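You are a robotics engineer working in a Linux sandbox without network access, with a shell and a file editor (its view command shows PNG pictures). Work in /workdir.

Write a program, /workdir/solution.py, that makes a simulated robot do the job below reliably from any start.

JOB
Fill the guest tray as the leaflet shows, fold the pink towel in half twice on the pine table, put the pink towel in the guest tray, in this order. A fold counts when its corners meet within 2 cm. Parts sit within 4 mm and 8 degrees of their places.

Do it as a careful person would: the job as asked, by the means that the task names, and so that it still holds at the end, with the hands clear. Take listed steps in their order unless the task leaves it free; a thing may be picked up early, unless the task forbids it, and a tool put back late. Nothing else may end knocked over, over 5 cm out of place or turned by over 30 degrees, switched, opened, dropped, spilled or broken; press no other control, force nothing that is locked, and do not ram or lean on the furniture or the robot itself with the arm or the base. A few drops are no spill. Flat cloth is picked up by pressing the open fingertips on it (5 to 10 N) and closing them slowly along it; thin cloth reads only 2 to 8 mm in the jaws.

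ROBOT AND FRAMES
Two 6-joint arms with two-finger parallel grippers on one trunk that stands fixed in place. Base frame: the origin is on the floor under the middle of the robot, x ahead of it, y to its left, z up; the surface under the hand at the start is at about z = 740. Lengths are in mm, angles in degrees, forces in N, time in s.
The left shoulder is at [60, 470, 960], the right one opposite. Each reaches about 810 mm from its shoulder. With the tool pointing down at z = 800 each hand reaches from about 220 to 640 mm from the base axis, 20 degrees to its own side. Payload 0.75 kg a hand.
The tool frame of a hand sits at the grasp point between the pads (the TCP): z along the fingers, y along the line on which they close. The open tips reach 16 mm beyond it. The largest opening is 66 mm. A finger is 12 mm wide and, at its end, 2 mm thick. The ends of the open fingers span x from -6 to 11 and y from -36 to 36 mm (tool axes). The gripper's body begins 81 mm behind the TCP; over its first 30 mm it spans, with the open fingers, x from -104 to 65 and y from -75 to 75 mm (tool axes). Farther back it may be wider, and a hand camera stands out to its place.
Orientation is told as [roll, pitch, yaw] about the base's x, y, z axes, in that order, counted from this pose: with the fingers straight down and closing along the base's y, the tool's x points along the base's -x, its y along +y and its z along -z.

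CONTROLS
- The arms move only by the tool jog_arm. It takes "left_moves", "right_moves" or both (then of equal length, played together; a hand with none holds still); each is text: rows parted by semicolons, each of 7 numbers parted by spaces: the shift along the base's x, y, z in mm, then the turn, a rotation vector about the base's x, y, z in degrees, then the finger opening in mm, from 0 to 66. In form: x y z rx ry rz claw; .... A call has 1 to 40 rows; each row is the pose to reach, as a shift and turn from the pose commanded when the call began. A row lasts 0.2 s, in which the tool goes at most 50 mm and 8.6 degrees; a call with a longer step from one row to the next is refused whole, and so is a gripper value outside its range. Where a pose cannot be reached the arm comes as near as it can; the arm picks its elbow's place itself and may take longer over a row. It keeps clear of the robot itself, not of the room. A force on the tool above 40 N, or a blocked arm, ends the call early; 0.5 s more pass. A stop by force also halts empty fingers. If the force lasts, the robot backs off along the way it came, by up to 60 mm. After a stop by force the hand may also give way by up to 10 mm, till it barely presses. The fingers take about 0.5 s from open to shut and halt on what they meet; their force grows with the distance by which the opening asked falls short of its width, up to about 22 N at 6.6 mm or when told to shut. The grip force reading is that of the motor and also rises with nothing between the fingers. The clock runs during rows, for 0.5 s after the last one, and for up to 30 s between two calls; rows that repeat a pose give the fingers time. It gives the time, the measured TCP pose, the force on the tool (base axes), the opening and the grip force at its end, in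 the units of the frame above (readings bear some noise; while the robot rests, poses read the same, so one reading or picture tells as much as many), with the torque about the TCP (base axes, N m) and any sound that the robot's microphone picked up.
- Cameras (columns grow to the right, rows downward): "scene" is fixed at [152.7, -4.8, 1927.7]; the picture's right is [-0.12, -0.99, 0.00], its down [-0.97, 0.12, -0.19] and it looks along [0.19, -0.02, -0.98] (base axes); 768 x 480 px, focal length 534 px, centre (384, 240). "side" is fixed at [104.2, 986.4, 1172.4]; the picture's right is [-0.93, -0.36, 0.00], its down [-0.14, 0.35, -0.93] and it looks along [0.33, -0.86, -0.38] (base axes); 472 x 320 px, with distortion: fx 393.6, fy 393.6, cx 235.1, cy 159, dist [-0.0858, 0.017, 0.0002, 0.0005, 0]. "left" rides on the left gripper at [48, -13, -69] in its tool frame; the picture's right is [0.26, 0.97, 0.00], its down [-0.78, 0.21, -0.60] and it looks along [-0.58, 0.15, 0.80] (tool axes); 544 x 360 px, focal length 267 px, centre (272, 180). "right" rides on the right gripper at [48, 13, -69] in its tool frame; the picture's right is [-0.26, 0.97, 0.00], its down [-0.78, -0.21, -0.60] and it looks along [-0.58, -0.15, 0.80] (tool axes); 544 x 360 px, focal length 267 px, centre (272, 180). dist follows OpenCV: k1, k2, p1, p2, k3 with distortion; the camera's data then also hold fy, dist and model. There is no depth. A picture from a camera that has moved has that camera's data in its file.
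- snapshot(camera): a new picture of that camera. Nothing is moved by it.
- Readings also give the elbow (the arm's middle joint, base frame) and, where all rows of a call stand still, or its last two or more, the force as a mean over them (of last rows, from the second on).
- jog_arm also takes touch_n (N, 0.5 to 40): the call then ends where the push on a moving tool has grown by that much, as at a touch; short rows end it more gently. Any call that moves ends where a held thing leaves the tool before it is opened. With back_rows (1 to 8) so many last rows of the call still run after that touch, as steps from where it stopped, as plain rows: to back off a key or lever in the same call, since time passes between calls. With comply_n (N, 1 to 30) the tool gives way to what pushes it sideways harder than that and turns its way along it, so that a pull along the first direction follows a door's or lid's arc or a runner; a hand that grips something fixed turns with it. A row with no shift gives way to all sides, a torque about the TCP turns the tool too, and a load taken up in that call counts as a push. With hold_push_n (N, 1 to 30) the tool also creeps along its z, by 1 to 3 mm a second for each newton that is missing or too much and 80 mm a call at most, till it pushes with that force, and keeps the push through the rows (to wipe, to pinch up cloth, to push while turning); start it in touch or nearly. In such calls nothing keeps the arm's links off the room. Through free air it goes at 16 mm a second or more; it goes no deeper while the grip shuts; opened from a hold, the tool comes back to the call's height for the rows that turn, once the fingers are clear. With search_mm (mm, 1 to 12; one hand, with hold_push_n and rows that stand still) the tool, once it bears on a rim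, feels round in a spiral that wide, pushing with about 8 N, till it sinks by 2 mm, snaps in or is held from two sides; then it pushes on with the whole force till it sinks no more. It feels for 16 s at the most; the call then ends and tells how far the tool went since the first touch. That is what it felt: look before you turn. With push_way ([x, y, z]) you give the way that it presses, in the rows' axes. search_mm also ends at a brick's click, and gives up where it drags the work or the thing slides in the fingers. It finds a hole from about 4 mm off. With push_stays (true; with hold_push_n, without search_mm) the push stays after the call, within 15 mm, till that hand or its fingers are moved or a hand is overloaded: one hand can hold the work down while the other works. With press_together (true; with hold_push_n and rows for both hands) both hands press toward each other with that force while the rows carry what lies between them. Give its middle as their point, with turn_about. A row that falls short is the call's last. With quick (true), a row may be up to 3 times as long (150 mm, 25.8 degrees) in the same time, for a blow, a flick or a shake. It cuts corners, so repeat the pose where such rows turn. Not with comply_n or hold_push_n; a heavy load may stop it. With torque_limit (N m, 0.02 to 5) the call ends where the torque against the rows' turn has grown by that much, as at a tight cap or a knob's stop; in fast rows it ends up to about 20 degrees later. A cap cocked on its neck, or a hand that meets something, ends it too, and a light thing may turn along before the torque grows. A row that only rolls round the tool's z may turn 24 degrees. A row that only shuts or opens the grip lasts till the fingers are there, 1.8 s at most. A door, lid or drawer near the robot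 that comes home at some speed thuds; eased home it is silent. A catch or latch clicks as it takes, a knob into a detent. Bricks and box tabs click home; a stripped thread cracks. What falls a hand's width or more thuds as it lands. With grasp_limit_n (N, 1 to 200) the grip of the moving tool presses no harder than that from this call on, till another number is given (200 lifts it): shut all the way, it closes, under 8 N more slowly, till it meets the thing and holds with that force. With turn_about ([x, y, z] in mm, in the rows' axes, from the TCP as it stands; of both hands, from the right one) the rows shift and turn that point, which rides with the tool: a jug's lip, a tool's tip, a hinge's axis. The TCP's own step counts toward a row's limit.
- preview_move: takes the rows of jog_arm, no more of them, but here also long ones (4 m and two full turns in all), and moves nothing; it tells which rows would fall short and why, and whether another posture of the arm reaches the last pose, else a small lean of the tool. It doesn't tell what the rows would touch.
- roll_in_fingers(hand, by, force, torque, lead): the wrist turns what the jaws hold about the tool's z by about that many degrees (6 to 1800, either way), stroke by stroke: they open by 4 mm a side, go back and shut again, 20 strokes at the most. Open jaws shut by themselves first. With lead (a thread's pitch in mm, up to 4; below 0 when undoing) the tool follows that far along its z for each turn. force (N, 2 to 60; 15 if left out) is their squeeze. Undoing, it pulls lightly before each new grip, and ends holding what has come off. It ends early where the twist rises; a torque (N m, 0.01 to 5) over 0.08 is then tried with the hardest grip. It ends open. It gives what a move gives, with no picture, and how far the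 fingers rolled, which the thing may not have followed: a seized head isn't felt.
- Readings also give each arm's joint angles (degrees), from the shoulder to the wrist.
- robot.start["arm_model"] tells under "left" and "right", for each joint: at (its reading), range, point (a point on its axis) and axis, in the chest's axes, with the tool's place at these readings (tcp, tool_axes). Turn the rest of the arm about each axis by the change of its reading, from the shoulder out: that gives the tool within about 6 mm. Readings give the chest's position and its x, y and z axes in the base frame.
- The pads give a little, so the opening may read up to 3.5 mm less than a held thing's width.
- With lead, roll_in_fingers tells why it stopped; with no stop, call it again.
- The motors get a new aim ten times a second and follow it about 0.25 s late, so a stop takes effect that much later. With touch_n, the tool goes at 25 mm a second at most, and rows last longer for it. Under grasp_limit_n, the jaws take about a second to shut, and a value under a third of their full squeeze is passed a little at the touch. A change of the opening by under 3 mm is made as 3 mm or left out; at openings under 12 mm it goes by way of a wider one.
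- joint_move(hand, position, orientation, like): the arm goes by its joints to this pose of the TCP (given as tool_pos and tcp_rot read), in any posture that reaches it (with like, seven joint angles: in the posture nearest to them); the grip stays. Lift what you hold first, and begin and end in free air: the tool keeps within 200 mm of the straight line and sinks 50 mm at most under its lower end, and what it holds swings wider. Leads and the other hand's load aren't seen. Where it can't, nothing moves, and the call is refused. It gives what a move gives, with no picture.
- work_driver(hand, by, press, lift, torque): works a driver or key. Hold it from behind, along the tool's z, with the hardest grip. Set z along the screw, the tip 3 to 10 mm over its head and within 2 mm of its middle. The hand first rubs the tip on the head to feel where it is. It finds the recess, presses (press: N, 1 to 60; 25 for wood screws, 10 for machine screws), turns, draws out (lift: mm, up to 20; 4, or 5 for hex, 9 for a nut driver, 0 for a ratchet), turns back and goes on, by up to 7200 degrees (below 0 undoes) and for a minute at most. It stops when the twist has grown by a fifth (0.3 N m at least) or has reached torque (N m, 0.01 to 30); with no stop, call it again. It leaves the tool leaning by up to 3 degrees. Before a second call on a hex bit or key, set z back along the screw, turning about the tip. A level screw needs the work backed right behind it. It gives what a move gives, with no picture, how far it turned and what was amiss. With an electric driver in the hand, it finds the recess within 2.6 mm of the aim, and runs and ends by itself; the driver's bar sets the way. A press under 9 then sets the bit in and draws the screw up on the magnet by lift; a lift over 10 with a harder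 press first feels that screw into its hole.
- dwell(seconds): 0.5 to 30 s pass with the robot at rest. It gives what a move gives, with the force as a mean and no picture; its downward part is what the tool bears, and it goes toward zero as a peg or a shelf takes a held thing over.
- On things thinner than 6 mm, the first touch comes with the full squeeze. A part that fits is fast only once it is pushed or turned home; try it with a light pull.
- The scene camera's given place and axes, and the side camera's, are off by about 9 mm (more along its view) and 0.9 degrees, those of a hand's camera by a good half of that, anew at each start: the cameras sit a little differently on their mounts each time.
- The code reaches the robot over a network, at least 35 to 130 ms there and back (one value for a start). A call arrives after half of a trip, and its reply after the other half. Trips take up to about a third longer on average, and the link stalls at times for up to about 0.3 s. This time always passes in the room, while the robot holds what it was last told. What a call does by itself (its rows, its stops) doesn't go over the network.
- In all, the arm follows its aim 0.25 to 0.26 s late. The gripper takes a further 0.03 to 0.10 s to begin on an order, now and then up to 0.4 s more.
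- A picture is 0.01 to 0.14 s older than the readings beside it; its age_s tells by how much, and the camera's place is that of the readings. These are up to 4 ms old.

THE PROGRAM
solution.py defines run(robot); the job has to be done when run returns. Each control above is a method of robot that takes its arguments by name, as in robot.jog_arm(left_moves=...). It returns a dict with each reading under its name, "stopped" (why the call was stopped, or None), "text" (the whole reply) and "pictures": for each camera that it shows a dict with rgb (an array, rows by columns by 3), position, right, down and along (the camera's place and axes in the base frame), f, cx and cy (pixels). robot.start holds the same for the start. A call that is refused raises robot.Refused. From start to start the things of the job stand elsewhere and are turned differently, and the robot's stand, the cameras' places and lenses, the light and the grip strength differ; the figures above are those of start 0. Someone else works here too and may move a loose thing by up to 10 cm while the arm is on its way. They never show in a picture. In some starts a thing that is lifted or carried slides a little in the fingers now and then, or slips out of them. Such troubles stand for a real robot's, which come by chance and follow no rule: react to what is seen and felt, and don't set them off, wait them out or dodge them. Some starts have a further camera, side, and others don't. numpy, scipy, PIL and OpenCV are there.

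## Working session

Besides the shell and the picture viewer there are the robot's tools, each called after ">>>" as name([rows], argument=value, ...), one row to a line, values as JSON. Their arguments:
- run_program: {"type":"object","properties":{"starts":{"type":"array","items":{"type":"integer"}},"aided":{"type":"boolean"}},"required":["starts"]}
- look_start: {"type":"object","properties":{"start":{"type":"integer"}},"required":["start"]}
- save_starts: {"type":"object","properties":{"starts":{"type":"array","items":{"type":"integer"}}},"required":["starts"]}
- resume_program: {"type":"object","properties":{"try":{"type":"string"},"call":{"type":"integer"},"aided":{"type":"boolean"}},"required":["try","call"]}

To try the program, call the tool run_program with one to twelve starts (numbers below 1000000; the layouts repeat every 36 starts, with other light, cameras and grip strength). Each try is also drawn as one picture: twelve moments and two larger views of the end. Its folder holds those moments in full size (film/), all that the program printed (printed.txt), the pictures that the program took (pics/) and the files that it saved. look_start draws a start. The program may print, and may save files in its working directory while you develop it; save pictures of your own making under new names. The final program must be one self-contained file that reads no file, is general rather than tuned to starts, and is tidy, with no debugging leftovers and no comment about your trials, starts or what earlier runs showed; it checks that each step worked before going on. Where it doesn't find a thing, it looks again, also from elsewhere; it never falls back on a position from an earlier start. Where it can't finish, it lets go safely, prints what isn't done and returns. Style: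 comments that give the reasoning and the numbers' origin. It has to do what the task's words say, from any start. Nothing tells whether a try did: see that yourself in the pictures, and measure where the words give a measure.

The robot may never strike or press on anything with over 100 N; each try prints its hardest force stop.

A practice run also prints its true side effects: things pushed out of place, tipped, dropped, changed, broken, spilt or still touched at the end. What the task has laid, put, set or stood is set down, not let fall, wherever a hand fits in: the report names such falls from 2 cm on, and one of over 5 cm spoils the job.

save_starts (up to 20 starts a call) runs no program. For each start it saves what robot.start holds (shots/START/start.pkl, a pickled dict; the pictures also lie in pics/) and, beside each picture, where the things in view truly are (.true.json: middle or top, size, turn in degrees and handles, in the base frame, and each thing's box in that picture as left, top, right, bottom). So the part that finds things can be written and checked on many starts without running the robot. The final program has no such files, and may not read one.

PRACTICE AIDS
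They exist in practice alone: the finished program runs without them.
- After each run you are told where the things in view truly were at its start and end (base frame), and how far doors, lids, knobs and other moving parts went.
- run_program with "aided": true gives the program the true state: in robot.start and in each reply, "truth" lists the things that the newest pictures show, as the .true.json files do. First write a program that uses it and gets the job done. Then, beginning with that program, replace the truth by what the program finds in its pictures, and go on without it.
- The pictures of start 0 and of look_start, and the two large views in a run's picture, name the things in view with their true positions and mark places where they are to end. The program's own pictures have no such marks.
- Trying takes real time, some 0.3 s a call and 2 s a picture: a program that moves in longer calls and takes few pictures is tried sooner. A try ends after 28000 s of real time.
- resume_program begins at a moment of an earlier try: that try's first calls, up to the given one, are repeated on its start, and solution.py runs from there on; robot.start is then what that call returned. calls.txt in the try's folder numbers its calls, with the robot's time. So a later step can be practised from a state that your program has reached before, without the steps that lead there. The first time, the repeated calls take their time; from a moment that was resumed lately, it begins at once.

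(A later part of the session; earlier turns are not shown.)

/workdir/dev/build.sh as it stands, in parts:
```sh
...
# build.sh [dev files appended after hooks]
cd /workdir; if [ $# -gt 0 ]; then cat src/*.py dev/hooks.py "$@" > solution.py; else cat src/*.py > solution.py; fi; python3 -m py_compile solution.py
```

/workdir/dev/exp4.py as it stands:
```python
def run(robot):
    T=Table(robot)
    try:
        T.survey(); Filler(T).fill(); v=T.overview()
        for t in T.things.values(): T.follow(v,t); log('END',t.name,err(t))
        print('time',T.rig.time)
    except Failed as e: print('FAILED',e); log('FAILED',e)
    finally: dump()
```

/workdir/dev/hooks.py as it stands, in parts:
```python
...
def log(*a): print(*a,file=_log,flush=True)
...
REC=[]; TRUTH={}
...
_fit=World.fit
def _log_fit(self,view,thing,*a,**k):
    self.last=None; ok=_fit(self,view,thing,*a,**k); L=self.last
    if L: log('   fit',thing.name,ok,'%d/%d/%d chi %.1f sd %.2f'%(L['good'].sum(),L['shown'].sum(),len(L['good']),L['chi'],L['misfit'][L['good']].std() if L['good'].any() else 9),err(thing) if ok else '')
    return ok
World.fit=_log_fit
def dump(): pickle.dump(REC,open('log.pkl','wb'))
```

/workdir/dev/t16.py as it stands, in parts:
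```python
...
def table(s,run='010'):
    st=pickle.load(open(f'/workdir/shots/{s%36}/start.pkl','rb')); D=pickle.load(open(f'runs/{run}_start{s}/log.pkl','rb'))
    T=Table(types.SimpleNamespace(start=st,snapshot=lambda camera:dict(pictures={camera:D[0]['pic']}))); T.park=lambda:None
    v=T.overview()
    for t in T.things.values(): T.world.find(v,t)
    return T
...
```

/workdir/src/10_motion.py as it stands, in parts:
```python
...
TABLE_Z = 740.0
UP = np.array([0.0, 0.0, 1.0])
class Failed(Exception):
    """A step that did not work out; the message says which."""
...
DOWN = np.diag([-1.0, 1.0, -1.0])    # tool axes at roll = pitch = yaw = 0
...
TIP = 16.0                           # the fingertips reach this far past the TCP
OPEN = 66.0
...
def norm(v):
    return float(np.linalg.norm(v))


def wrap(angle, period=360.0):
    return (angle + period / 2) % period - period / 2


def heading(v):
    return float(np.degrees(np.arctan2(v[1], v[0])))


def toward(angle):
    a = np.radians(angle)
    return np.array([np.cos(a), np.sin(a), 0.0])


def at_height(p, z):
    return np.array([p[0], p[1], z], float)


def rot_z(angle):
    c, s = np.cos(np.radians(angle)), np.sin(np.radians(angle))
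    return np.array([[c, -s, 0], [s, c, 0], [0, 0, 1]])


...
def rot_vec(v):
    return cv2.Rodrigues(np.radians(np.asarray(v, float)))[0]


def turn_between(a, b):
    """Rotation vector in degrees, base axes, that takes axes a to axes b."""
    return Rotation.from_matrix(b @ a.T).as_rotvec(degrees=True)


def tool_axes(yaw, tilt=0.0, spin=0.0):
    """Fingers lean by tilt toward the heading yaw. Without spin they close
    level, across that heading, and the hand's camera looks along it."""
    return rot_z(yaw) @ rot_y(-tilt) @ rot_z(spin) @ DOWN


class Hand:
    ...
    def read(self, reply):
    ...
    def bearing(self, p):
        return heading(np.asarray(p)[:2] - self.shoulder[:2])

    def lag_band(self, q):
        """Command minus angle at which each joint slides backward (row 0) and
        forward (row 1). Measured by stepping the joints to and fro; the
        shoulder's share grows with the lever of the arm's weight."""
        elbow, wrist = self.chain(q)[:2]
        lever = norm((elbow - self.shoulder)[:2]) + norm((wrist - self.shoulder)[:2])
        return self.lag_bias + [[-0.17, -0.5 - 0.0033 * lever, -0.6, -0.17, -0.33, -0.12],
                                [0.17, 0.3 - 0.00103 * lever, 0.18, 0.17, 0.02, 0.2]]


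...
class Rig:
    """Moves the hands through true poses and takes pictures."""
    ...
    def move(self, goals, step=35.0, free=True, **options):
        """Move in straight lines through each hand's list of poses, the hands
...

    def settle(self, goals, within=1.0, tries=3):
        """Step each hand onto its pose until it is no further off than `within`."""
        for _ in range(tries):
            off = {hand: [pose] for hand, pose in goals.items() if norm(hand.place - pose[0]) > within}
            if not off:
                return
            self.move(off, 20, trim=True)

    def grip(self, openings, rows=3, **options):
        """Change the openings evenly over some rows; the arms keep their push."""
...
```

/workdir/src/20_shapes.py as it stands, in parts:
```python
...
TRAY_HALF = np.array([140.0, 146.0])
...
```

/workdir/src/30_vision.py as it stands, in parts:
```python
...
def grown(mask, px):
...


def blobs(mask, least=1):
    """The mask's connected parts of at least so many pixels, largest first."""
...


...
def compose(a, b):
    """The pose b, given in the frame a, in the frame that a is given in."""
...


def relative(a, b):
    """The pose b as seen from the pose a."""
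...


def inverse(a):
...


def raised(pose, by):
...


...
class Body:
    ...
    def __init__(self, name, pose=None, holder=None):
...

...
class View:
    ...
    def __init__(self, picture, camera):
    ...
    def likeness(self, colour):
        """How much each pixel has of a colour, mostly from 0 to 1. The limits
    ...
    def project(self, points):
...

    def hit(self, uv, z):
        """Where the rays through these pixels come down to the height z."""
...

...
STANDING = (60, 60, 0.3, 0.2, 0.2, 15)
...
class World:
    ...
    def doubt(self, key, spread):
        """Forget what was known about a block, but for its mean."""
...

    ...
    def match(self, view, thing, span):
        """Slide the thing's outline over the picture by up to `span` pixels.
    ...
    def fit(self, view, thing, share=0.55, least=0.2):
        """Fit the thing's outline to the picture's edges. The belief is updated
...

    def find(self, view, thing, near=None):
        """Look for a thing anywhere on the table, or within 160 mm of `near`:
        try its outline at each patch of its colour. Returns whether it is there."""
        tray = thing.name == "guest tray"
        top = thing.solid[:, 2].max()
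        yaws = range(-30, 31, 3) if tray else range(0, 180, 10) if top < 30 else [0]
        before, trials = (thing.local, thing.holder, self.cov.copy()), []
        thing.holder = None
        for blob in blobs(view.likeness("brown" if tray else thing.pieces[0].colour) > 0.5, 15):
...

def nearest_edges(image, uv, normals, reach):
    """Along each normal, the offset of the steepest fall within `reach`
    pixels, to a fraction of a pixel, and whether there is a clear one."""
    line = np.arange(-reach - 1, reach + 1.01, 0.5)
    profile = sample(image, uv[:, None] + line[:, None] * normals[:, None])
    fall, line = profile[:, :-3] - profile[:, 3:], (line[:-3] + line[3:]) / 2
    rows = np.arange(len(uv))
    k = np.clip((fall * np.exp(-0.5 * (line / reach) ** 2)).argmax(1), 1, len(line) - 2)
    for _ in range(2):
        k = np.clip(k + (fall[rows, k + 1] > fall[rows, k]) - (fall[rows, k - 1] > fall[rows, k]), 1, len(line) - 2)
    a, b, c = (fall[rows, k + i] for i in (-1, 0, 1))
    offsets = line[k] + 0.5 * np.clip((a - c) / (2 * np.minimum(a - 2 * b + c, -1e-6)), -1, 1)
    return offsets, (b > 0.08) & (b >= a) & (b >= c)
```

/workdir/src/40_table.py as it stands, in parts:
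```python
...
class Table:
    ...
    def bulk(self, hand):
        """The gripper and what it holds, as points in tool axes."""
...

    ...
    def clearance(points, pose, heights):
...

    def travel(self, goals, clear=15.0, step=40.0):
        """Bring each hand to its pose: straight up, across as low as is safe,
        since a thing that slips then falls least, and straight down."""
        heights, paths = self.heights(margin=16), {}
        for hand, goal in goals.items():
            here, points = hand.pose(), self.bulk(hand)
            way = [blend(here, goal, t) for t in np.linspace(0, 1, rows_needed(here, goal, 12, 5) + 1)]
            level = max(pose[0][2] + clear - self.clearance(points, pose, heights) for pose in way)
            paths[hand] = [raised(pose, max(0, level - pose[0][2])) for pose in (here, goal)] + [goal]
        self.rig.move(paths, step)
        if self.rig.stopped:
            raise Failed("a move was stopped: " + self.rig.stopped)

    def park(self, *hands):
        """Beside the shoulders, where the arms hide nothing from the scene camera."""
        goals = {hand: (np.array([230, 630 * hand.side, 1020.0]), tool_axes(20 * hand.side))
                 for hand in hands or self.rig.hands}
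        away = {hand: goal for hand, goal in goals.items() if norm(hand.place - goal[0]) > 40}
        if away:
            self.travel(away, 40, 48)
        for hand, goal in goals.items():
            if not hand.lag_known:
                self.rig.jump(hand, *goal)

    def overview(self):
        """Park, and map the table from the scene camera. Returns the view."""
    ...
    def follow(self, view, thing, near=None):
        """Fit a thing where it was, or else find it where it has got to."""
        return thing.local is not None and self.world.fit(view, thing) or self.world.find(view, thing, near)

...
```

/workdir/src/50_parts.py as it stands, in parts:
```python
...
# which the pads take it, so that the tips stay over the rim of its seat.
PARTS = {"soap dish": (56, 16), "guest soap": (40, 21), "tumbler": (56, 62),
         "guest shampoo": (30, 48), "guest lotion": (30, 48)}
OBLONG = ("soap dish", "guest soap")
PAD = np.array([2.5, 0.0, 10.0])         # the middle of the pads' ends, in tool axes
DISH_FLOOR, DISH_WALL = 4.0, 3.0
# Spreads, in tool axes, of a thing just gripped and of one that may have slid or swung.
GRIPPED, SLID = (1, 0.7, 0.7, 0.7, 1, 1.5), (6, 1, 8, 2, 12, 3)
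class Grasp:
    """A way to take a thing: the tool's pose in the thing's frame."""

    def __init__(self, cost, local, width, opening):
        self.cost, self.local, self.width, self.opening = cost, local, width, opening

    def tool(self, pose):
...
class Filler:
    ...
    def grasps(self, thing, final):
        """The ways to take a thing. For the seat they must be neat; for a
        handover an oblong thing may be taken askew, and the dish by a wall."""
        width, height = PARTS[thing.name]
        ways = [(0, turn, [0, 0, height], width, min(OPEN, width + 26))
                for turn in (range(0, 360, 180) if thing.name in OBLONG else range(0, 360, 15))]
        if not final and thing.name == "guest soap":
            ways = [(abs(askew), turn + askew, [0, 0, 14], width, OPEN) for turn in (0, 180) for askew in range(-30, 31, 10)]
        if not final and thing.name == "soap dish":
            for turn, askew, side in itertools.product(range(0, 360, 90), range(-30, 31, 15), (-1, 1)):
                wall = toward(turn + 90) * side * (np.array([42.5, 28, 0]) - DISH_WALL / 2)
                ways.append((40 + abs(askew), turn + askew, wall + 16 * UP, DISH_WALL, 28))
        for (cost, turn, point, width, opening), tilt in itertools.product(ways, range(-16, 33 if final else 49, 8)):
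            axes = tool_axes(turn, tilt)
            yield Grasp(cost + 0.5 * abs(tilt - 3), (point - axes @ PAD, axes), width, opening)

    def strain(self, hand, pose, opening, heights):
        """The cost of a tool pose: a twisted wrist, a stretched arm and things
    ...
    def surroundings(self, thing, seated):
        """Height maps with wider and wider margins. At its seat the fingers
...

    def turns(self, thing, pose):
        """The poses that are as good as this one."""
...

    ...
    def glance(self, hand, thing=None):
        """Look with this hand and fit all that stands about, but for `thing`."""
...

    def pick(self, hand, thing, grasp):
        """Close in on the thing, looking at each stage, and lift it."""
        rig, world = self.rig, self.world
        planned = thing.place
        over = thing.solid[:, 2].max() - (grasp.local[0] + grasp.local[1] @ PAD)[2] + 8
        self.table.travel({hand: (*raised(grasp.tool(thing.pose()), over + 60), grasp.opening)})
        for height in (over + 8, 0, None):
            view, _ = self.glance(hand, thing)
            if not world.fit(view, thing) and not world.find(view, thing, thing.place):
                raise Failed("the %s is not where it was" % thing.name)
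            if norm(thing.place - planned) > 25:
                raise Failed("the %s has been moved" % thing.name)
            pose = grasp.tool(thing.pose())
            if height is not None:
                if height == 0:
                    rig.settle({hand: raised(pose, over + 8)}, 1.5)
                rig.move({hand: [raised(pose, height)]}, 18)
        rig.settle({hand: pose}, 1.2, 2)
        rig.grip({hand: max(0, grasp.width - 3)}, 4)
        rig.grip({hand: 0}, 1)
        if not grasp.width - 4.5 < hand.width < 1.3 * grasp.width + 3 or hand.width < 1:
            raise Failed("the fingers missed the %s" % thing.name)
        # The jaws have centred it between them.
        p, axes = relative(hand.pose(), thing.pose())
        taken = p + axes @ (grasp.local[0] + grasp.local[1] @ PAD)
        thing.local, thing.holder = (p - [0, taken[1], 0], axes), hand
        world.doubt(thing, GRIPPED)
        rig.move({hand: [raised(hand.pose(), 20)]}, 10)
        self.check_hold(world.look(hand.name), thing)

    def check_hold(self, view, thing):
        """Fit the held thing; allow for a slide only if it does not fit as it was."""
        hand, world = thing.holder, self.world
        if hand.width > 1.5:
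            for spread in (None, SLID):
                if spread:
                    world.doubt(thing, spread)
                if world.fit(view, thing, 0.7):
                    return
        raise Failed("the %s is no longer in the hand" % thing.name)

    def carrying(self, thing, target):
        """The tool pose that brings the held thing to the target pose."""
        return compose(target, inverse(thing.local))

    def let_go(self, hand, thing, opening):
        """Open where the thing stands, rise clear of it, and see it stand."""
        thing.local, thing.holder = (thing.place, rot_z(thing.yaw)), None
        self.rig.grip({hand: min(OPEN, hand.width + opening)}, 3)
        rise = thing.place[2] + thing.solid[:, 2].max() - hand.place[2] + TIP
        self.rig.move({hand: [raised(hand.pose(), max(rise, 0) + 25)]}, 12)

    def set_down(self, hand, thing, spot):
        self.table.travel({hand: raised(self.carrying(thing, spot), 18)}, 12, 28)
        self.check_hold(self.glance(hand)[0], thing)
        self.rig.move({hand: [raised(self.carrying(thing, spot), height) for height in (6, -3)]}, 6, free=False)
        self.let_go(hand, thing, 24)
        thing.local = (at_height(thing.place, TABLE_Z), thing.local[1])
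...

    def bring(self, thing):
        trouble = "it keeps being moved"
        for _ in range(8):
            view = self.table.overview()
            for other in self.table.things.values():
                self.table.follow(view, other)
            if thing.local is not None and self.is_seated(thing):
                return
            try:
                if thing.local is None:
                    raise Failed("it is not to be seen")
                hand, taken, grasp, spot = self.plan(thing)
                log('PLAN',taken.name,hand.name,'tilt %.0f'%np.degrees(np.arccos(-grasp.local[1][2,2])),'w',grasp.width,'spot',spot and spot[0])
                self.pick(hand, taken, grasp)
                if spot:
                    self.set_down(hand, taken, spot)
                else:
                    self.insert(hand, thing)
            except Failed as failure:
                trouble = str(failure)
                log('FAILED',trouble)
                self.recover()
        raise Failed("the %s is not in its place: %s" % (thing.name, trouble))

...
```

View /workdir/view/a.png

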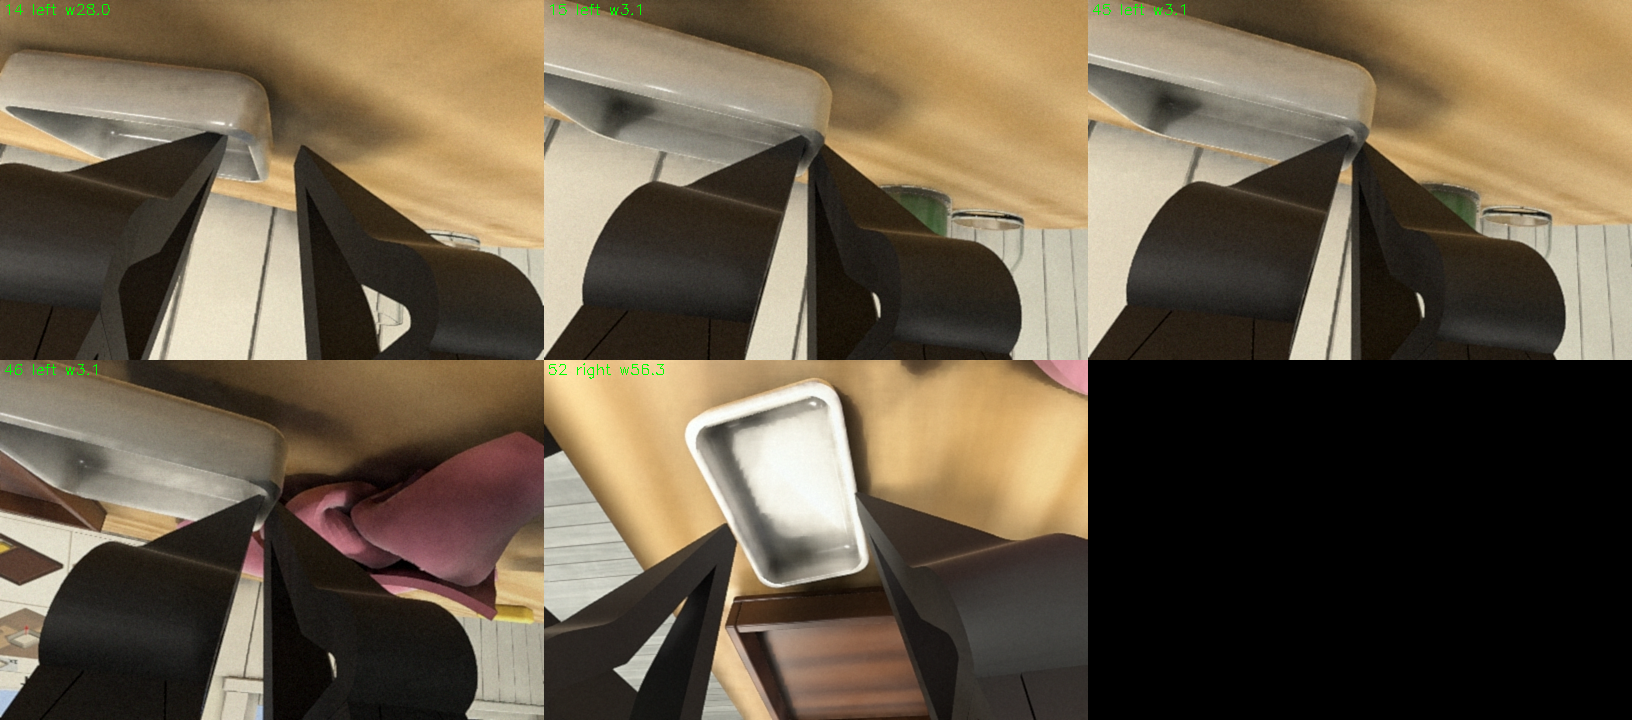

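View /workdir/view/b.png

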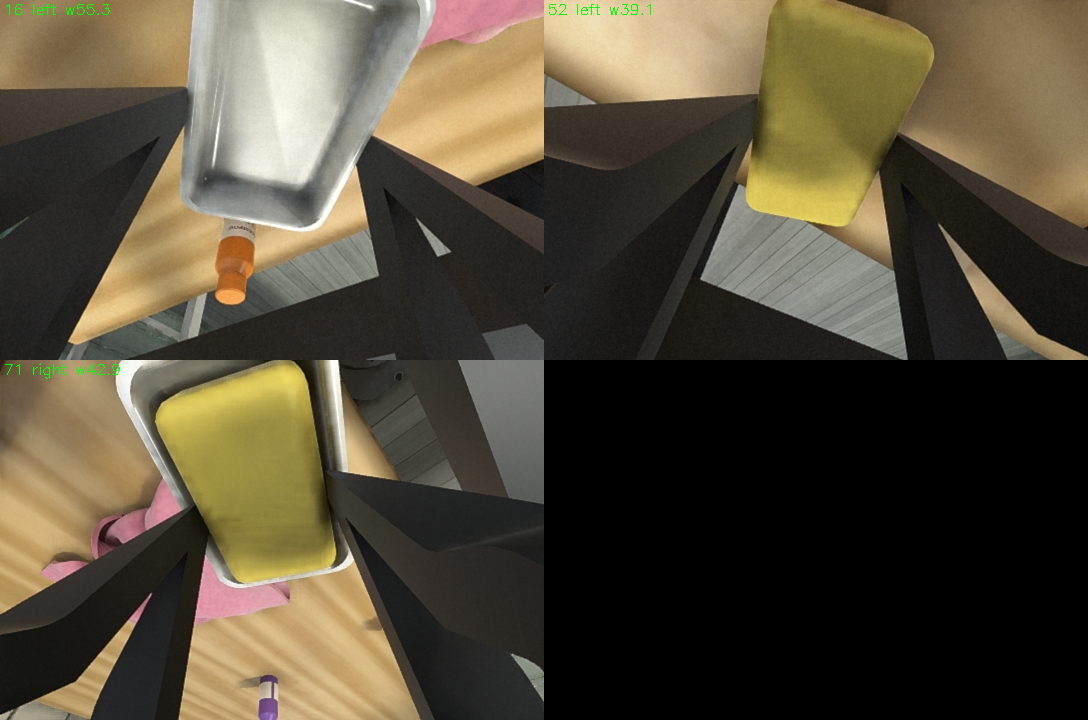

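```bash
cd /workdir && python3 - <<'E'
p='src/40_table.py'; s=open(p).read()
a=s.index('    def travel('); b=s.index('    def park(')
s=s[:a]+'''    def travel(self, goals, clear=15.0, step=40.0):
        """Bring each hand to its pose: straight up, across as low as is safe,
        since a thing that slips then falls least, and straight down."""
        heights, paths = self.heights(margin=16), {}
        for hand, goal in goals.items():
            points, way = self.bulk(hand), [hand.between(hand.pose(), goal, t) for t in np.linspace(0, 1, 61)]
            level = max(pose[0][2] + clear - self.clearance(points, pose, heights) for pose in way)
            paths[hand] = [raised(pose, max(0, level - pose[0][2])) for pose in way[::30]] + [goal]
        self.rig.move(paths, step)
        self.rig.expect(goals)

'''+s[b:]
s=s.replace('''        return thing.local is not None and self.world.fit(view, thing) or self.world.find(view, thing, near)''','''        return thing.local is not None and self.world.fit(view, thing) or self.world.find(view, thing, near)''')
open(p,'w').write(s)

p='src/10_motion.py'; s=open(p).read()
s=s.replace('''    def lag_band(self, q):''','''    def between(self, a, b, t):
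        """A fraction t of the way from pose a to pose b. The tool turns the
        way round that keeps the wrist off its stop, which lies straight back."""
        first, last = (wrap(heading(axes[:, 1]) - 90 - self.bearing(p)) + self.bearing(p) for p, axes in (a[:2], b[:2]))
        rest = turn_between(rot_z(last - first) @ a[1], b[1])
        return a[0] + t * (b[0] - a[0]), rot_vec(t * rest) @ rot_z(t * (last - first)) @ a[1]

    def lag_band(self, q):''')
s=s.replace('''    def settle(self, goals''','''    def expect(self, goals):
        """Make sure that the last move ran to its end and got there."""
        if self.stopped:
            raise Failed(self.stopped)
        for hand, pose in goals.items():
            if norm(hand.place - pose[0]) > 25:
                raise Failed("the %s hand fell short of its aim" % hand.name)

    def settle(self, goals''')
open(p,'w').write(s)

p='src/30_vision.py'; s=open(p).read()
a=s.index('    def find(self'); b=s.index('def nearest_edges')
s=s[:a]+'''    def footing(self, place):
        """The height at which a thing would stand here, and the spread of its pose."""
        tray = self.things["guest tray"]
        if tray.local is not None and (np.abs(relative(tray.local, (place, DOWN))[0][:2]) < TRAY_HALF).all():
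            return TABLE_Z + 8, (60, 60, 4, 3, 3, 15)
        return TABLE_Z, STANDING

    def find(self, view, thing, near=None):
        """Look for a thing anywhere on the table, or within 160 mm of `near`:
        try its outline at each patch of its colour. Returns whether it is there."""
        tray = thing.name == "guest tray"
        top = thing.solid[:, 2].max()
        yaws = range(-30, 31, 3) if tray else range(0, 180, 10) if top < 30 else [0]
        before, trials = (thing.local, thing.holder, self.cov.copy()), []
        thing.holder = None
        for blob in blobs(view.likeness("brown" if tray else thing.pieces[0].colour) > 0.5, 15):
            middle = np.argwhere(blob).mean(0)[::-1]
            z, spread = (TABLE_Z, STANDING) if tray else self.footing(view.hit(middle, TABLE_Z + 0.8 * top))
            place = at_height(view.hit(middle, z + 0.8 * top), z)
            if not (150 < place[0] < 900 and abs(place[1]) < 800) or near is not None and norm(place - near) > 160:
                continue
            corners = view.project(np.vstack([piece.points for piece in thing.pieces]) + place)
            size = blob.sum() / cv2.contourArea(cv2.convexHull(np.float32(corners)))
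            # The leaflet and the walls have white patches too, but no wood round them.
            around = grown(blob, 7) & ~grown(blob, 3) & ~(view.likeness("robot") > 0)
            wooden = np.maximum(view.likeness("wood"), view.likeness("brown"))[around].sum() > 0.5 * around.sum()
            if not 0.15 < size < 2.5 or near is None and not wooden:
                continue
            for yaw in yaws:
                thing.local = (place, rot_z(yaw))
                score, shift = self.match(view, thing, np.clip(0.5 * np.sqrt(blob.sum()), 4, 40))
                head = view.project(place + top * UP)
                trials.append((score, (at_height(view.hit(head + shift, z + top), z), rot_z(yaw)), spread))
        for score, thing.local, spread in sorted(trials, key=lambda trial: -trial[0])[:2]:
            self.doubt(thing, spread)
            if score > 0.2 and self.fit(view, thing, least=0.45):
                return True
        thing.local, thing.holder, self.cov = before
        return False


'''+s[b:]
open(p,'w').write(s)

p='src/50_parts.py'; s=open(p).read()
s=s.replace('"guest soap": (40, 21)','"guest soap": (40, 20)').replace('DISH_FLOOR, DISH_WALL = 4.0, 3.0','DISH_FLOOR, DISH_WALL = 3.5, 3.2')
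a=s.index('        rig.settle({hand: pose}, 1.2, 2)'); b=s.index('    def bring(')
s=s[:a]+'''        rig.settle({hand: pose}, 1.2, 2)
        rig.expect({hand: pose})
        rig.grip({hand: max(0, grasp.width - 7)}, 4)
        rig.grip({hand: 0}, 1)
        if not max(1.5, grasp.width - 4.5) < hand.width < 1.3 * grasp.width + 3:
            raise Failed("the fingers missed the %s" % thing.name)
        # The jaws have centred it between them and, unless they stay wide, squared it to them.
        p, axes = relative(hand.pose(), thing.pose())
        taken = p + axes @ grasp.point
        if thing.name in OBLONG and hand.width < grasp.width + 1.5:
            up = axes[:, 2]
            axes = rot_vec(wrap(heading(axes.T @ [0, 1, 0]), 90) * up) @ axes
        thing.local, thing.holder = (taken * [1, 0, 1] - axes @ grasp.point, axes), hand
        world.doubt(thing, GRIPPED)
        self.gripped = (hand.width, thing.local)
        rig.move({hand: [raised(hand.pose(), 20)]}, 10)
        self.check_hold(world.look(hand.name), thing)

    def check_hold(self, view, thing):
        """Make sure that the thing is still held, and fit it; a slide is allowed
        for only if it does not fit as it was. Returns whether it was seen."""
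        hand, world = thing.holder, self.world
        width, first = self.gripped
        if self.rig.stopped or hand.width < max(1.5, width - 6):
            raise Failed("the %s has slipped out" % thing.name)
        for spread in (None, SLID):
            if spread:
                world.doubt(thing, spread)
            if world.fit(view, thing, 0.7):
                log('   hold',hand.width,relative(first,thing.local)[0],turn_between(first[1],thing.local[1]))
                return True
        log('   hold unseen',hand.width)
        return False

    def carrying(self, thing, target):
        """The tool pose that brings the held thing to the target pose."""
        return compose(target, inverse(thing.local))

    def let_go(self, hand, thing, opening, fall=0.0):
        """Open where the thing stands, rise clear of it, and see it stand."""
        thing.local, thing.holder = (thing.place - fall * UP, rot_z(thing.yaw)), None
        self.rig.grip({hand: min(OPEN, hand.width + opening)}, 3)
        if hand.width < hand.opening - 1.5:
            # A finger is up against a wall and would lift that along.
            self.rig.grip({hand: hand.width - 1}, 1)
        rise = thing.place[2] + thing.solid[:, 2].max() - hand.place[2] + TIP
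        self.rig.move({hand: [raised(hand.pose(), max(rise, 0) + 25)]}, 12)
        z, spread = self.world.footing(thing.place)
        if z == TABLE_Z:
            thing.local = (at_height(thing.place, z), thing.local[1])
        self.world.doubt(thing, np.minimum(spread, (3, 3, 2, 1, 1, 3)))
        self.world.fit(self.glance(hand, thing)[0], thing)

    def set_down(self, hand, thing, spot):
        self.table.travel({hand: raised(self.carrying(thing, spot), 18)}, 12, 28)
        self.check_hold(self.glance(hand)[0], thing)
        self.rig.move({hand: [raised(self.carrying(thing, spot), height) for height in (6, -3)]}, 6, free=False)
        self.let_go(hand, thing, 24)

    def insert(self, hand, thing):
        """Steer the thing over its seat by the hand's camera, which shows both, and lower it in."""
        rig, world = self.rig, self.world
        base, seat, depth = self.seat(thing)
        heights = self.surroundings(thing, True)
        turn = np.argmin([self.strain(hand, self.carrying(thing, pose), hand.width + 10, heights) for pose in self.turns(thing, seat)])

        def over(height, aside=0):
            p, axes = self.turns(thing, self.seat(thing)[1])[turn]
            return self.carrying(thing, (p + aside + height * UP, axes))

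        def look():
            view, fitted = self.glance(hand)
            if not self.check_hold(view, thing):
                raise Failed("the %s does not show in the hand" % thing.name)
            return fitted

        self.table.travel({hand: over(max(depth + 8, 32))}, 12, 28)
        if self.table.tray not in look():
            raise Failed("the tray is not where it was")
        for aside in [np.zeros(3)] * 2 + [2.0 * toward(angle) for angle in (180, 0, 60, 240, 120, 300)]:
            rig.move({hand: [over(depth + 3, aside)]}, 10)
            look()
            rig.settle({hand: over(depth + 2, aside)}, 0.6)
            log('   above',relative(self.seat(thing)[1],thing.pose())[0])
            # The fingers don't fit in beside the soap: it is let go with their tips just over the dish's rim.
            tips = compose(thing.pose(), inverse(thing.local))[0][2] - TIP - thing.place[2]
            fall = max(0.0, depth + 2.5 - tips) if thing.name == "guest soap" else 0.0
            rig.move({hand: [over(fall or -1.5, aside)]}, 3, free=False, trim=True)
            look()
            log('   down',relative(self.seat(thing)[1],thing.pose())[0],fall)
            if thing.place[2] - self.seat(thing)[1][0][2] < fall + 3:
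                break
        else:
            raise Failed("the %s does not go into its seat" % thing.name)
        if fall:
            rig.settle({hand: over(fall)}, 1.0, 2)
        self.let_go(hand, thing, 6 if fall else 10, fall)
        log('   released',relative(self.seat(thing)[1],thing.pose())[0])

    def recover(self):
        """After a mishap: lower what is still held onto what is below it, and open."""
        for thing in self.table.things.values():
            hand = thing.holder
            if hand:
                z, spread = self.world.footing(thing.place)
                if hand.width > max(1.5, self.gripped[0] - 6):
                    self.rig.move({hand: [self.carrying(thing, (at_height(thing.place, z), rot_z(thing.yaw)))]}, 8, free=False)
                thing.local, thing.holder = (at_height(thing.place, z), rot_z(thing.yaw)), None
                self.world.doubt(thing, spread)
        for hand in self.rig.hands:
            if hand.opening == 0:
                self.rig.grip({hand: min(OPEN, hand.width + 12)}, 2)

'''+s[b:]
s=s.replace('''    def __init__(self, cost, local, width, opening):
        self.cost, self.local, self.width, self.opening = cost, local, width, opening
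''','''    def __init__(self, cost, point, axes, width, opening):
        self.cost, self.point, self.width, self.opening = cost, np.array(point, float), width, opening
        self.local = (self.point - axes @ PAD, axes)
''').replace('''            axes = tool_axes(turn, tilt)
            yield Grasp(cost + 0.5 * abs(tilt - 3), (point - axes @ PAD, axes), width, opening)''','''            yield Grasp(cost + 0.5 * abs(tilt - 3), point, tool_axes(turn, tilt), width, opening)''')
s=s.replace("over = thing.solid[:, 2].max() - (grasp.local[0] + grasp.local[1] @ PAD)[2] + 8","over = thing.solid[:, 2].max() - grasp.point[2] + 8")
s=s.replace("for _ in range(8):\n            view = self.table.overview()","for _ in range(10):\n            view = self.table.overview()")
open(p,'w').write(s)

p='dev/hooks.py'; s=open(p).read()
s=s.replace('''    self.last=None; ok=_fit(self,view,thing,*a,**k); L=self.last
''','''    self.last=None; ok=_fit(self,view,thing,*a,**k); L=self.last
    if not ok and (thing.holder or L and L['good'].sum()>25 and L['shown'].sum()>40): keep(self,view,thing)
''').replace('''def dump():''','''KEPT=[]
def keep(*x):
    if len(KEPT)>25: return
    rig=x[0].rig; r=rig.robot; rig.robot=None; v=x[1]; m=v.maps; v.maps={}
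    KEPT.append(1); pickle.dump(x,open('keep_%d_%s.pkl'%(len(REC)-1,x[2].name.split()[-1]),'wb')); rig.robot=r; v.maps=m
_send=Rig.send
def _log_send(self,c,o):
    _send(self,c,o)
    if self.stopped: log('STOP',self.stopped)
Rig.send=_log_send
def dump():''')
open(p,'w').write(s)
E
cat > dev/brief.sh <<'E'
#!/bin/bash
# brief.sh run start...
r=$1; shift; for s in "$@"; do echo; echo "== $s"; awk '/PLAN/{p=1} p' /workdir/runs/${r}_start$s/log.txt | grep -v "  fit\|END\|  hold [0-9]" | sed 's/LOOK \([0-9]*\).*/\1/; s/  */ /g' | tr '\n' ';' | sed 's/PLAN/\nPLAN/g; s/;\([0-9]*;\)*\([0-9]\+;\)/;\2/g' | cut -c1-420; done
E
chmod +x dev/brief.sh; dev/build.sh dev/exp4.py
```

```text
(no output)
```

>>> run_program(starts=[0,2,3,8,19,1], aided=true)

```text
start 0: the program crashed; ended at 112 s after 88 calls; force stops 0; side effects: guest soap is still touched; guest soap does not stay where it was left; picture: runs/012_start0/film.png
truly, at the start (base frame, mm): soap dish middle [553.0, 412.0, 750.0], turned -57.0 degrees; guest soap middle [324.0, 491.0, 752.0], turned -140.0 degrees; tumbler middle [402.0, 358.0, 784.0], turned -111.0 degrees; guest lotion middle [524.0, 261.0, 780.0], turned 113.0 degrees; guest shampoo middle [289.0, 252.0, 780.0], turned 27.0 degrees; pink towel middle [425.0, 7.0, 761.0], its own corners [[326.0, -53.0, 743.0], [418.0, -70.0, 750.0], [562.0, -88.0, 743.0], [343.0, -20.0, 802.0]], 28% lying open; pine table top [565.0, -50.0, 740.0], turned -90.0 degrees; guest tray top [395.0, -288.0, 745.0], turned -90.0 degrees; guest tray middle [395.0, -335.0, 752.0], turned -90.0 degrees
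truly, at the end (base frame, mm): soap dish middle [317.0, -431.0, 755.0], turned 90.0 degrees; guest soap middle [259.0, -50.0, 764.0], turned 113.0 degrees; tumbler middle [402.0, 358.0, 784.0], turned -111.0 degrees; guest lotion middle [524.0, 261.0, 780.0], turned 113.0 degrees; guest shampoo middle [289.0, 252.0, 780.0], turned 27.0 degrees; pink towel middle [425.0, 7.0, 761.0], its own corners [[326.0, -53.0, 743.0], [418.0, -70.0, 750.0], [562.0, -88.0, 743.0], [343.0, -20.0, 802.0]], 28% lying open; pine table top [565.0, -50.0, 740.0], turned -90.0 degrees; guest tray top [395.0, -288.0, 745.0], turned -90.0 degrees; guest tray middle [395.0, -335.0, 752.0], turned -90.0 degrees
Traceback (most recent call last):
  File "solution.py", line 1336, in run
    T.survey(); Filler(T).fill(); v=T.overview()
                ~~~~~~~~~~~~~~^^
  File "solution.py", line 1290, in fill
    self.bring(self.table.things[name])
    ~~~~~~~~~~^^^^^^^^^^^^^^^^^^^^^^^^^
  File "solution.py", line 1279, in bring
    self.set_down(hand, taken, spot)
    ~~~~~~~~~~~~~^^^^^^^^^^^^^^^^^^^
  File "solution.py", line 1206, in set_down
    self.check_hold(self.glance(hand)[0], thing)
    ~~~~~~~~~~~~~~~^^^^^^^^^^^^^^^^^^^^^^^^^^^^^
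  File "solution.py", line 1179, in check_hold
    if world.fit(view, thing, 0.7):
       ~~~~~~~~~^^^^^^^^^^^^^^^^^^
  File "solution.py", line 1318, in _log_fit
    if not ok and (thing.holder or L and L['good'].sum()>25 and L['shown'].sum()>40): keep(self,view,thing)
                                                                                      ~~~~^^^^^^^^^^^^^^^^^
  File "solution.py", line 1326, in keep
    KEPT.append(1); pickle.dump(x,open('keep_%d_%s.pkl'%(len(REC)-1,x[2].name.split()[-1]),'wb')); rig.robot=r; v.maps=m
                    ~~~~~~~~~~~^^^^^^^^^^^^^^^^^^^^^^^^^^^^^^^^^^^^^^^^^^^^^^^^^^^^^^^^^^^^^^^^^^
_pickle.PicklingError: Can't pickle <class '<run_path>.World'>: import of module '<run_path>' failed

start 2: the program crashed; ended at 23 s after 15 calls; force stops 0; side effects: none; picture: runs/012_start2/film.png
truly, at the start (base frame, mm): soap dish middle [579.0, 332.0, 750.0], turned 101.0 degrees; guest soap middle [470.0, 318.0, 752.0], turned -23.0 degrees; tumbler middle [351.0, 276.0, 784.0], turned -65.0 degrees; guest lotion middle [641.0, 166.0, 780.0], turned -140.0 degrees; guest shampoo middle [705.0, 189.0, 780.0], turned -28.0 degrees; pink towel middle [450.0, 8.0, 763.0], its own corners [[340.0, -23.0, 743.0], [440.0, -69.0, 743.0], [593.0, -93.0, 743.0], [356.0, -8.0, 791.0]], 26% lying open; pine table top [565.0, -50.0, 740.0], turned -90.0 degrees; guest tray top [395.0, -288.0, 745.0], turned -90.0 degrees; guest tray middle [395.0, -335.0, 752.0], turned -90.0 degrees
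truly, at the end (base frame, mm): soap dish middle [579.0, 332.0, 750.0], turned 101.0 degrees; guest soap middle [470.0, 318.0, 752.0], turned -23.0 degrees; tumbler middle [351.0, 276.0, 784.0], turned -65.0 degrees; guest lotion middle [641.0, 166.0, 780.0], turned -140.0 degrees; guest shampoo middle [705.0, 189.0, 780.0], turned -28.0 degrees; pink towel middle [450.0, 8.0, 763.0], its own corners [[340.0, -23.0, 743.0], [440.0, -69.0, 743.0], [593.0, -93.0, 743.0], [356.0, -8.0, 791.0]], 26% lying open; pine table top [565.0, -50.0, 740.0], turned -90.0 degrees; guest tray top [395.0, -288.0, 745.0], turned -90.0 degrees; guest tray middle [395.0, -335.0, 752.0], turned -90.0 degrees; leaflet middle [712.0, -333.0, 873.0], turned -100.0 degrees; jar candle middle [855.0, 450.0, 785.0], turned -70.0 degrees; bud vase middle [845.0, 550.0, 815.0], turned -90.0 degrees
Traceback (most recent call last):
  File "solution.py", line 1336, in run
    T.survey(); Filler(T).fill(); v=T.overview()
    ~~~~~~~~^^
  File "solution.py", line 974, in survey
    world.fit(view, thing, least=0.35)
    ~~~~~~~~~^^^^^^^^^^^^^^^^^^^^^^^^^
  File "solution.py", line 1318, in _log_fit
    if not ok and (thing.holder or L and L['good'].sum()>25 and L['shown'].sum()>40): keep(self,view,thing)
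                                                                                      ~~~~^^^^^^^^^^^^^^^^^
  File "solution.py", line 1326, in keep
    KEPT.append(1); pickle.dump(x,open('keep_%d_%s.pkl'%(len(REC)-1,x[2].name.split()[-1]),'wb')); rig.robot=r; v.maps=m
                    ~~~~~~~~~~~^^^^^^^^^^^^^^^^^^^^^^^^^^^^^^^^^^^^^^^^^^^^^^^^^^^^^^^^^^^^^^^^^^
_pickle.PicklingError: Can't pickle <class '<run_path>.World'>: import of module '<run_path>' failed

start 3: the program crashed; ended at 54 s after 40 calls; force stops 0; side effects: guest dish is still touched; picture: runs/012_start3/film.png
truly, at the start (base frame, mm): soap dish middle [626.0, 257.0, 750.0], turned 169.0 degrees; guest soap middle [342.0, 129.0, 752.0], turned 140.0 degrees; tumbler middle [400.0, 285.0, 784.0], turned -171.0 degrees; guest lotion middle [578.0, 171.0, 780.0], turned 19.0 degrees; guest shampoo middle [442.0, 390.0, 780.0], turned 36.0 degrees; pink towel middle [508.0, -75.0, 761.0], its own corners [[404.0, -126.0, 743.0], [497.0, -150.0, 748.0], [650.0, -168.0, 743.0], [432.0, -102.0, 803.0]], 28% lying open; pine table top [615.0, -150.0, 740.0], turned -90.0 degrees; guest tray top [445.0, -388.0, 745.0], turned -90.0 degrees
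truly, at the end (base frame, mm): soap dish middle [687.0, 288.0, 767.0], turned 162.0 degrees; guest soap middle [342.0, 129.0, 752.0], turned 140.0 degrees; tumbler middle [400.0, 285.0, 784.0], turned -171.0 degrees; guest lotion middle [578.0, 171.0, 780.0], turned 19.0 degrees; guest shampoo middle [442.0, 390.0, 780.0], turned 36.0 degrees; pink towel middle [508.0, -75.0, 761.0], its own corners [[404.0, -126.0, 743.0], [497.0, -150.0, 748.0], [650.0, -168.0, 743.0], [432.0, -102.0, 803.0]], 28% lying open; pine table top [615.0, -150.0, 740.0], turned -90.0 degrees; guest tray top [445.0, -388.0, 745.0], turned -90.0 degrees; jar candle middle [905.0, 350.0, 785.0], turned -70.0 degrees; bud vase middle [895.0, 450.0, 815.0], turned -90.0 degrees; guest tray middle [445.0, -435.0, 752.0], turned -90.0 degrees
Traceback (most recent call last):
  File "solution.py", line 1336, in run
    T.survey(); Filler(T).fill(); v=T.overview()
                ~~~~~~~~~~~~~~^^
  File "solution.py", line 1290, in fill
    self.bring(self.table.things[name])
    ~~~~~~~~~~^^^^^^^^^^^^^^^^^^^^^^^^^
  File "solution.py", line 1277, in bring
    self.pick(hand, taken, grasp)
    ~~~~~~~~~^^^^^^^^^^^^^^^^^^^^
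  File "solution.py", line 1167, in pick
    self.check_hold(world.look(hand.name), thing)
    ~~~~~~~~~~~~~~~^^^^^^^^^^^^^^^^^^^^^^^^^^^^^^
  File "solution.py", line 1179, in check_hold
    if world.fit(view, thing, 0.7):
       ~~~~~~~~~^^^^^^^^^^^^^^^^^^
  File "solution.py", line 1318, in _log_fit
    if not ok and (thing.holder or L and L['good'].sum()>25 and L['shown'].sum()>40): keep(self,view,thing)
                                                                                      ~~~~^^^^^^^^^^^^^^^^^
  File "solution.py", line 1326, in keep
    KEPT.append(1); pickle.dump(x,open('keep_%d_%s.pkl'%(len(REC)-1,x[2].name.split()[-1]),'wb')); rig.robot=r; v.maps=m
                    ~~~~~~~~~~~^^^^^^^^^^^^^^^^^^^^^^^^^^^^^^^^^^^^^^^^^^^^^^^^^^^^^^^^^^^^^^^^^^
_pickle.PicklingError: Can't pickle <class '<run_path>.World'>: import of module '<run_path>' failed

start 8: the program crashed; ended at 50 s after 38 calls; force stops 0; side effects: guest dish is still touched; guest dish does not stay where it was left; picture: runs/012_start8/film.png
truly, at the start (base frame, mm): soap dish middle [556.0, 274.0, 750.0], turned -5.0 degrees; guest soap middle [486.0, 82.0, 752.0], turned -83.0 degrees; tumbler middle [408.0, 173.0, 784.0], turned 67.0 degrees; guest lotion middle [572.0, 44.0, 780.0], turned 13.0 degrees; guest shampoo middle [663.0, 209.0, 780.0], turned 106.0 degrees; pink towel middle [423.0, -109.0, 762.0], its own corners [[310.0, -150.0, 743.0], [410.0, -184.0, 743.0], [566.0, -193.0, 743.0], [328.0, -137.0, 783.0]], 29% lying open; pine table top [565.0, -150.0, 740.0], turned -90.0 degrees; guest tray top [395.0, -388.0, 745.0], turned -90.0 degrees; guest tray middle [395.0, -435.0, 752.0], turned -90.0 degrees
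truly, at the end (base frame, mm): soap dish middle [292.0, 53.0, 765.0], turned 16.0 degrees; guest soap middle [486.0, 82.0, 752.0], turned -83.0 degrees; tumbler middle [408.0, 173.0, 784.0], turned 67.0 degrees; guest lotion middle [572.0, 44.0, 780.0], turned 13.0 degrees; guest shampoo middle [663.0, 209.0, 780.0], turned 106.0 degrees; pink towel middle [423.0, -109.0, 762.0], its own corners [[310.0, -150.0, 743.0], [410.0, -184.0, 743.0], [566.0, -193.0, 743.0], [328.0, -137.0, 783.0]], 29% lying open; pine table top [565.0, -150.0, 740.0], turned -90.0 degrees; guest tray top [395.0, -388.0, 745.0], turned -90.0 degrees; guest tray middle [395.0, -435.0, 752.0], turned -90.0 degrees
Traceback (most recent call last):
  File "solution.py", line 1336, in run
    T.survey(); Filler(T).fill(); v=T.overview()
                ~~~~~~~~~~~~~~^^
  File "solution.py", line 1290, in fill
    self.bring(self.table.things[name])
    ~~~~~~~~~~^^^^^^^^^^^^^^^^^^^^^^^^^
  File "solution.py", line 1279, in bring
    self.set_down(hand, taken, spot)
    ~~~~~~~~~~~~~^^^^^^^^^^^^^^^^^^^
  File "solution.py", line 1206, in set_down
    self.check_hold(self.glance(hand)[0], thing)
    ~~~~~~~~~~~~~~~^^^^^^^^^^^^^^^^^^^^^^^^^^^^^
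  File "solution.py", line 1179, in check_hold
    if world.fit(view, thing, 0.7):
       ~~~~~~~~~^^^^^^^^^^^^^^^^^^
  File "solution.py", line 1318, in _log_fit
    if not ok and (thing.holder or L and L['good'].sum()>25 and L['shown'].sum()>40): keep(self,view,thing)
                                                                                      ~~~~^^^^^^^^^^^^^^^^^
  File "solution.py", line 1326, in keep
    KEPT.append(1); pickle.dump(x,open('keep_%d_%s.pkl'%(len(REC)-1,x[2].name.split()[-1]),'wb')); rig.robot=r; v.maps=m
                    ~~~~~~~~~~~^^^^^^^^^^^^^^^^^^^^^^^^^^^^^^^^^^^^^^^^^^^^^^^^^^^^^^^^^^^^^^^^^^
_pickle.PicklingError: Can't pickle <class '<run_path>.World'>: import of module '<run_path>' failed

start 19: the program crashed; ended at 21 s after 15 calls; force stops 0; side effects: none; picture: runs/012_start19/film.png
truly, at the start (base frame, mm): soap dish middle [745.0, 307.0, 750.0], turned 26.0 degrees; guest soap middle [507.0, 456.0, 752.0], turned -106.0 degrees; tumbler middle [296.0, 244.0, 784.0], turned 37.0 degrees; guest lotion middle [680.0, 153.0, 780.0], turned 63.0 degrees; guest shampoo middle [328.0, 381.0, 780.0], turned -128.0 degrees; pink towel middle [371.0, 58.0, 759.0], its own corners [[262.0, 54.0, 743.0], [348.0, -17.0, 743.0], [503.0, -65.0, 743.0], [282.0, 63.0, 801.0]], 27% lying open; pine table top [565.0, 0.0, 740.0], turned -90.0 degrees; guest tray top [395.0, -238.0, 745.0], turned -90.0 degrees; guest tray middle [395.0, -285.0, 752.0], turned -90.0 degrees
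truly, at the end (base frame, mm): soap dish middle [745.0, 307.0, 750.0], turned 26.0 degrees; guest soap middle [507.0, 456.0, 752.0], turned -106.0 degrees; tumbler middle [296.0, 244.0, 784.0], turned 37.0 degrees; guest lotion middle [680.0, 153.0, 780.0], turned 63.0 degrees; guest shampoo middle [328.0, 381.0, 780.0], turned -128.0 degrees; pink towel middle [371.0, 58.0, 759.0], its own corners [[262.0, 54.0, 743.0], [348.0, -17.0, 743.0], [503.0, -65.0, 743.0], [282.0, 63.0, 801.0]], 27% lying open; pine table top [565.0, 0.0, 740.0], turned -90.0 degrees; guest tray top [395.0, -238.0, 745.0], turned -90.0 degrees; guest tray middle [395.0, -285.0, 752.0], turned -90.0 degrees; leaflet middle [766.0, -302.0, 873.0], turned -85.0 degrees
Traceback (most recent call last):
  File "solution.py", line 1336, in run
    T.survey(); Filler(T).fill(); v=T.overview()
    ~~~~~~~~^^
  File "solution.py", line 974, in survey
    world.fit(view, thing, least=0.35)
    ~~~~~~~~~^^^^^^^^^^^^^^^^^^^^^^^^^
  File "solution.py", line 1318, in _log_fit
    if not ok and (thing.holder or L and L['good'].sum()>25 and L['shown'].sum()>40): keep(self,view,thing)
                                                                                      ~~~~^^^^^^^^^^^^^^^^^
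  File "solution.py", line 1326, in keep
    KEPT.append(1); pickle.dump(x,open('keep_%d_%s.pkl'%(len(REC)-1,x[2].name.split()[-1]),'wb')); rig.robot=r; v.maps=m
                    ~~~~~~~~~~~^^^^^^^^^^^^^^^^^^^^^^^^^^^^^^^^^^^^^^^^^^^^^^^^^^^^^^^^^^^^^^^^^^
_pickle.PicklingError: Can't pickle <class '<run_path>.World'>: import of module '<run_path>' failed

start 1: the program ran to its end; ended at 285 s after 181 calls; force stops 0; side effects: none; picture: runs/012_start1/film.png
truly, at the start (base frame, mm): soap dish middle [330.0, 393.0, 750.0], turned 160.0 degrees; guest soap middle [630.0, 375.0, 752.0], turned 109.0 degrees; tumbler middle [612.0, 119.0, 784.0], turned 130.0 degrees; guest lotion middle [288.0, 227.0, 780.0], turned -5.0 degrees; guest shampoo middle [355.0, 212.0, 780.0], turned 168.0 degrees; pink towel middle [447.0, -31.0, 760.0], its own corners [[339.0, -60.0, 743.0], [439.0, -106.0, 743.0], [590.0, -128.0, 743.0], [355.0, -52.0, 793.0]], 28% lying open; pine table top [615.0, -100.0, 740.0], turned -90.0 degrees; guest tray top [445.0, -338.0, 745.0], turned -90.0 degrees; guest tray middle [445.0, -385.0, 752.0], turned -90.0 degrees
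truly, at the end (base frame, mm): soap dish middle [367.0, -481.0, 755.0], turned 90.0 degrees; guest soap middle [318.0, 69.0, 840.0], turned 154.0 degrees; tumbler middle [317.0, 81.0, 784.0], turned 111.0 degrees; guest lotion middle [288.0, 227.0, 780.0], turned -5.0 degrees; guest shampoo middle [355.0, 212.0, 780.0], turned 168.0 degrees; pink towel middle [447.0, -31.0, 760.0], its own corners [[339.0, -60.0, 743.0], [439.0, -106.0, 743.0], [590.0, -128.0, 743.0], [355.0, -52.0, 793.0]], 28% lying open; pine table top [615.0, -100.0, 740.0], turned -90.0 degrees; guest tray top [445.0, -338.0, 745.0], turned -90.0 degrees
FAILED the tumbler is not in its place: the tumbler is not where it was
```

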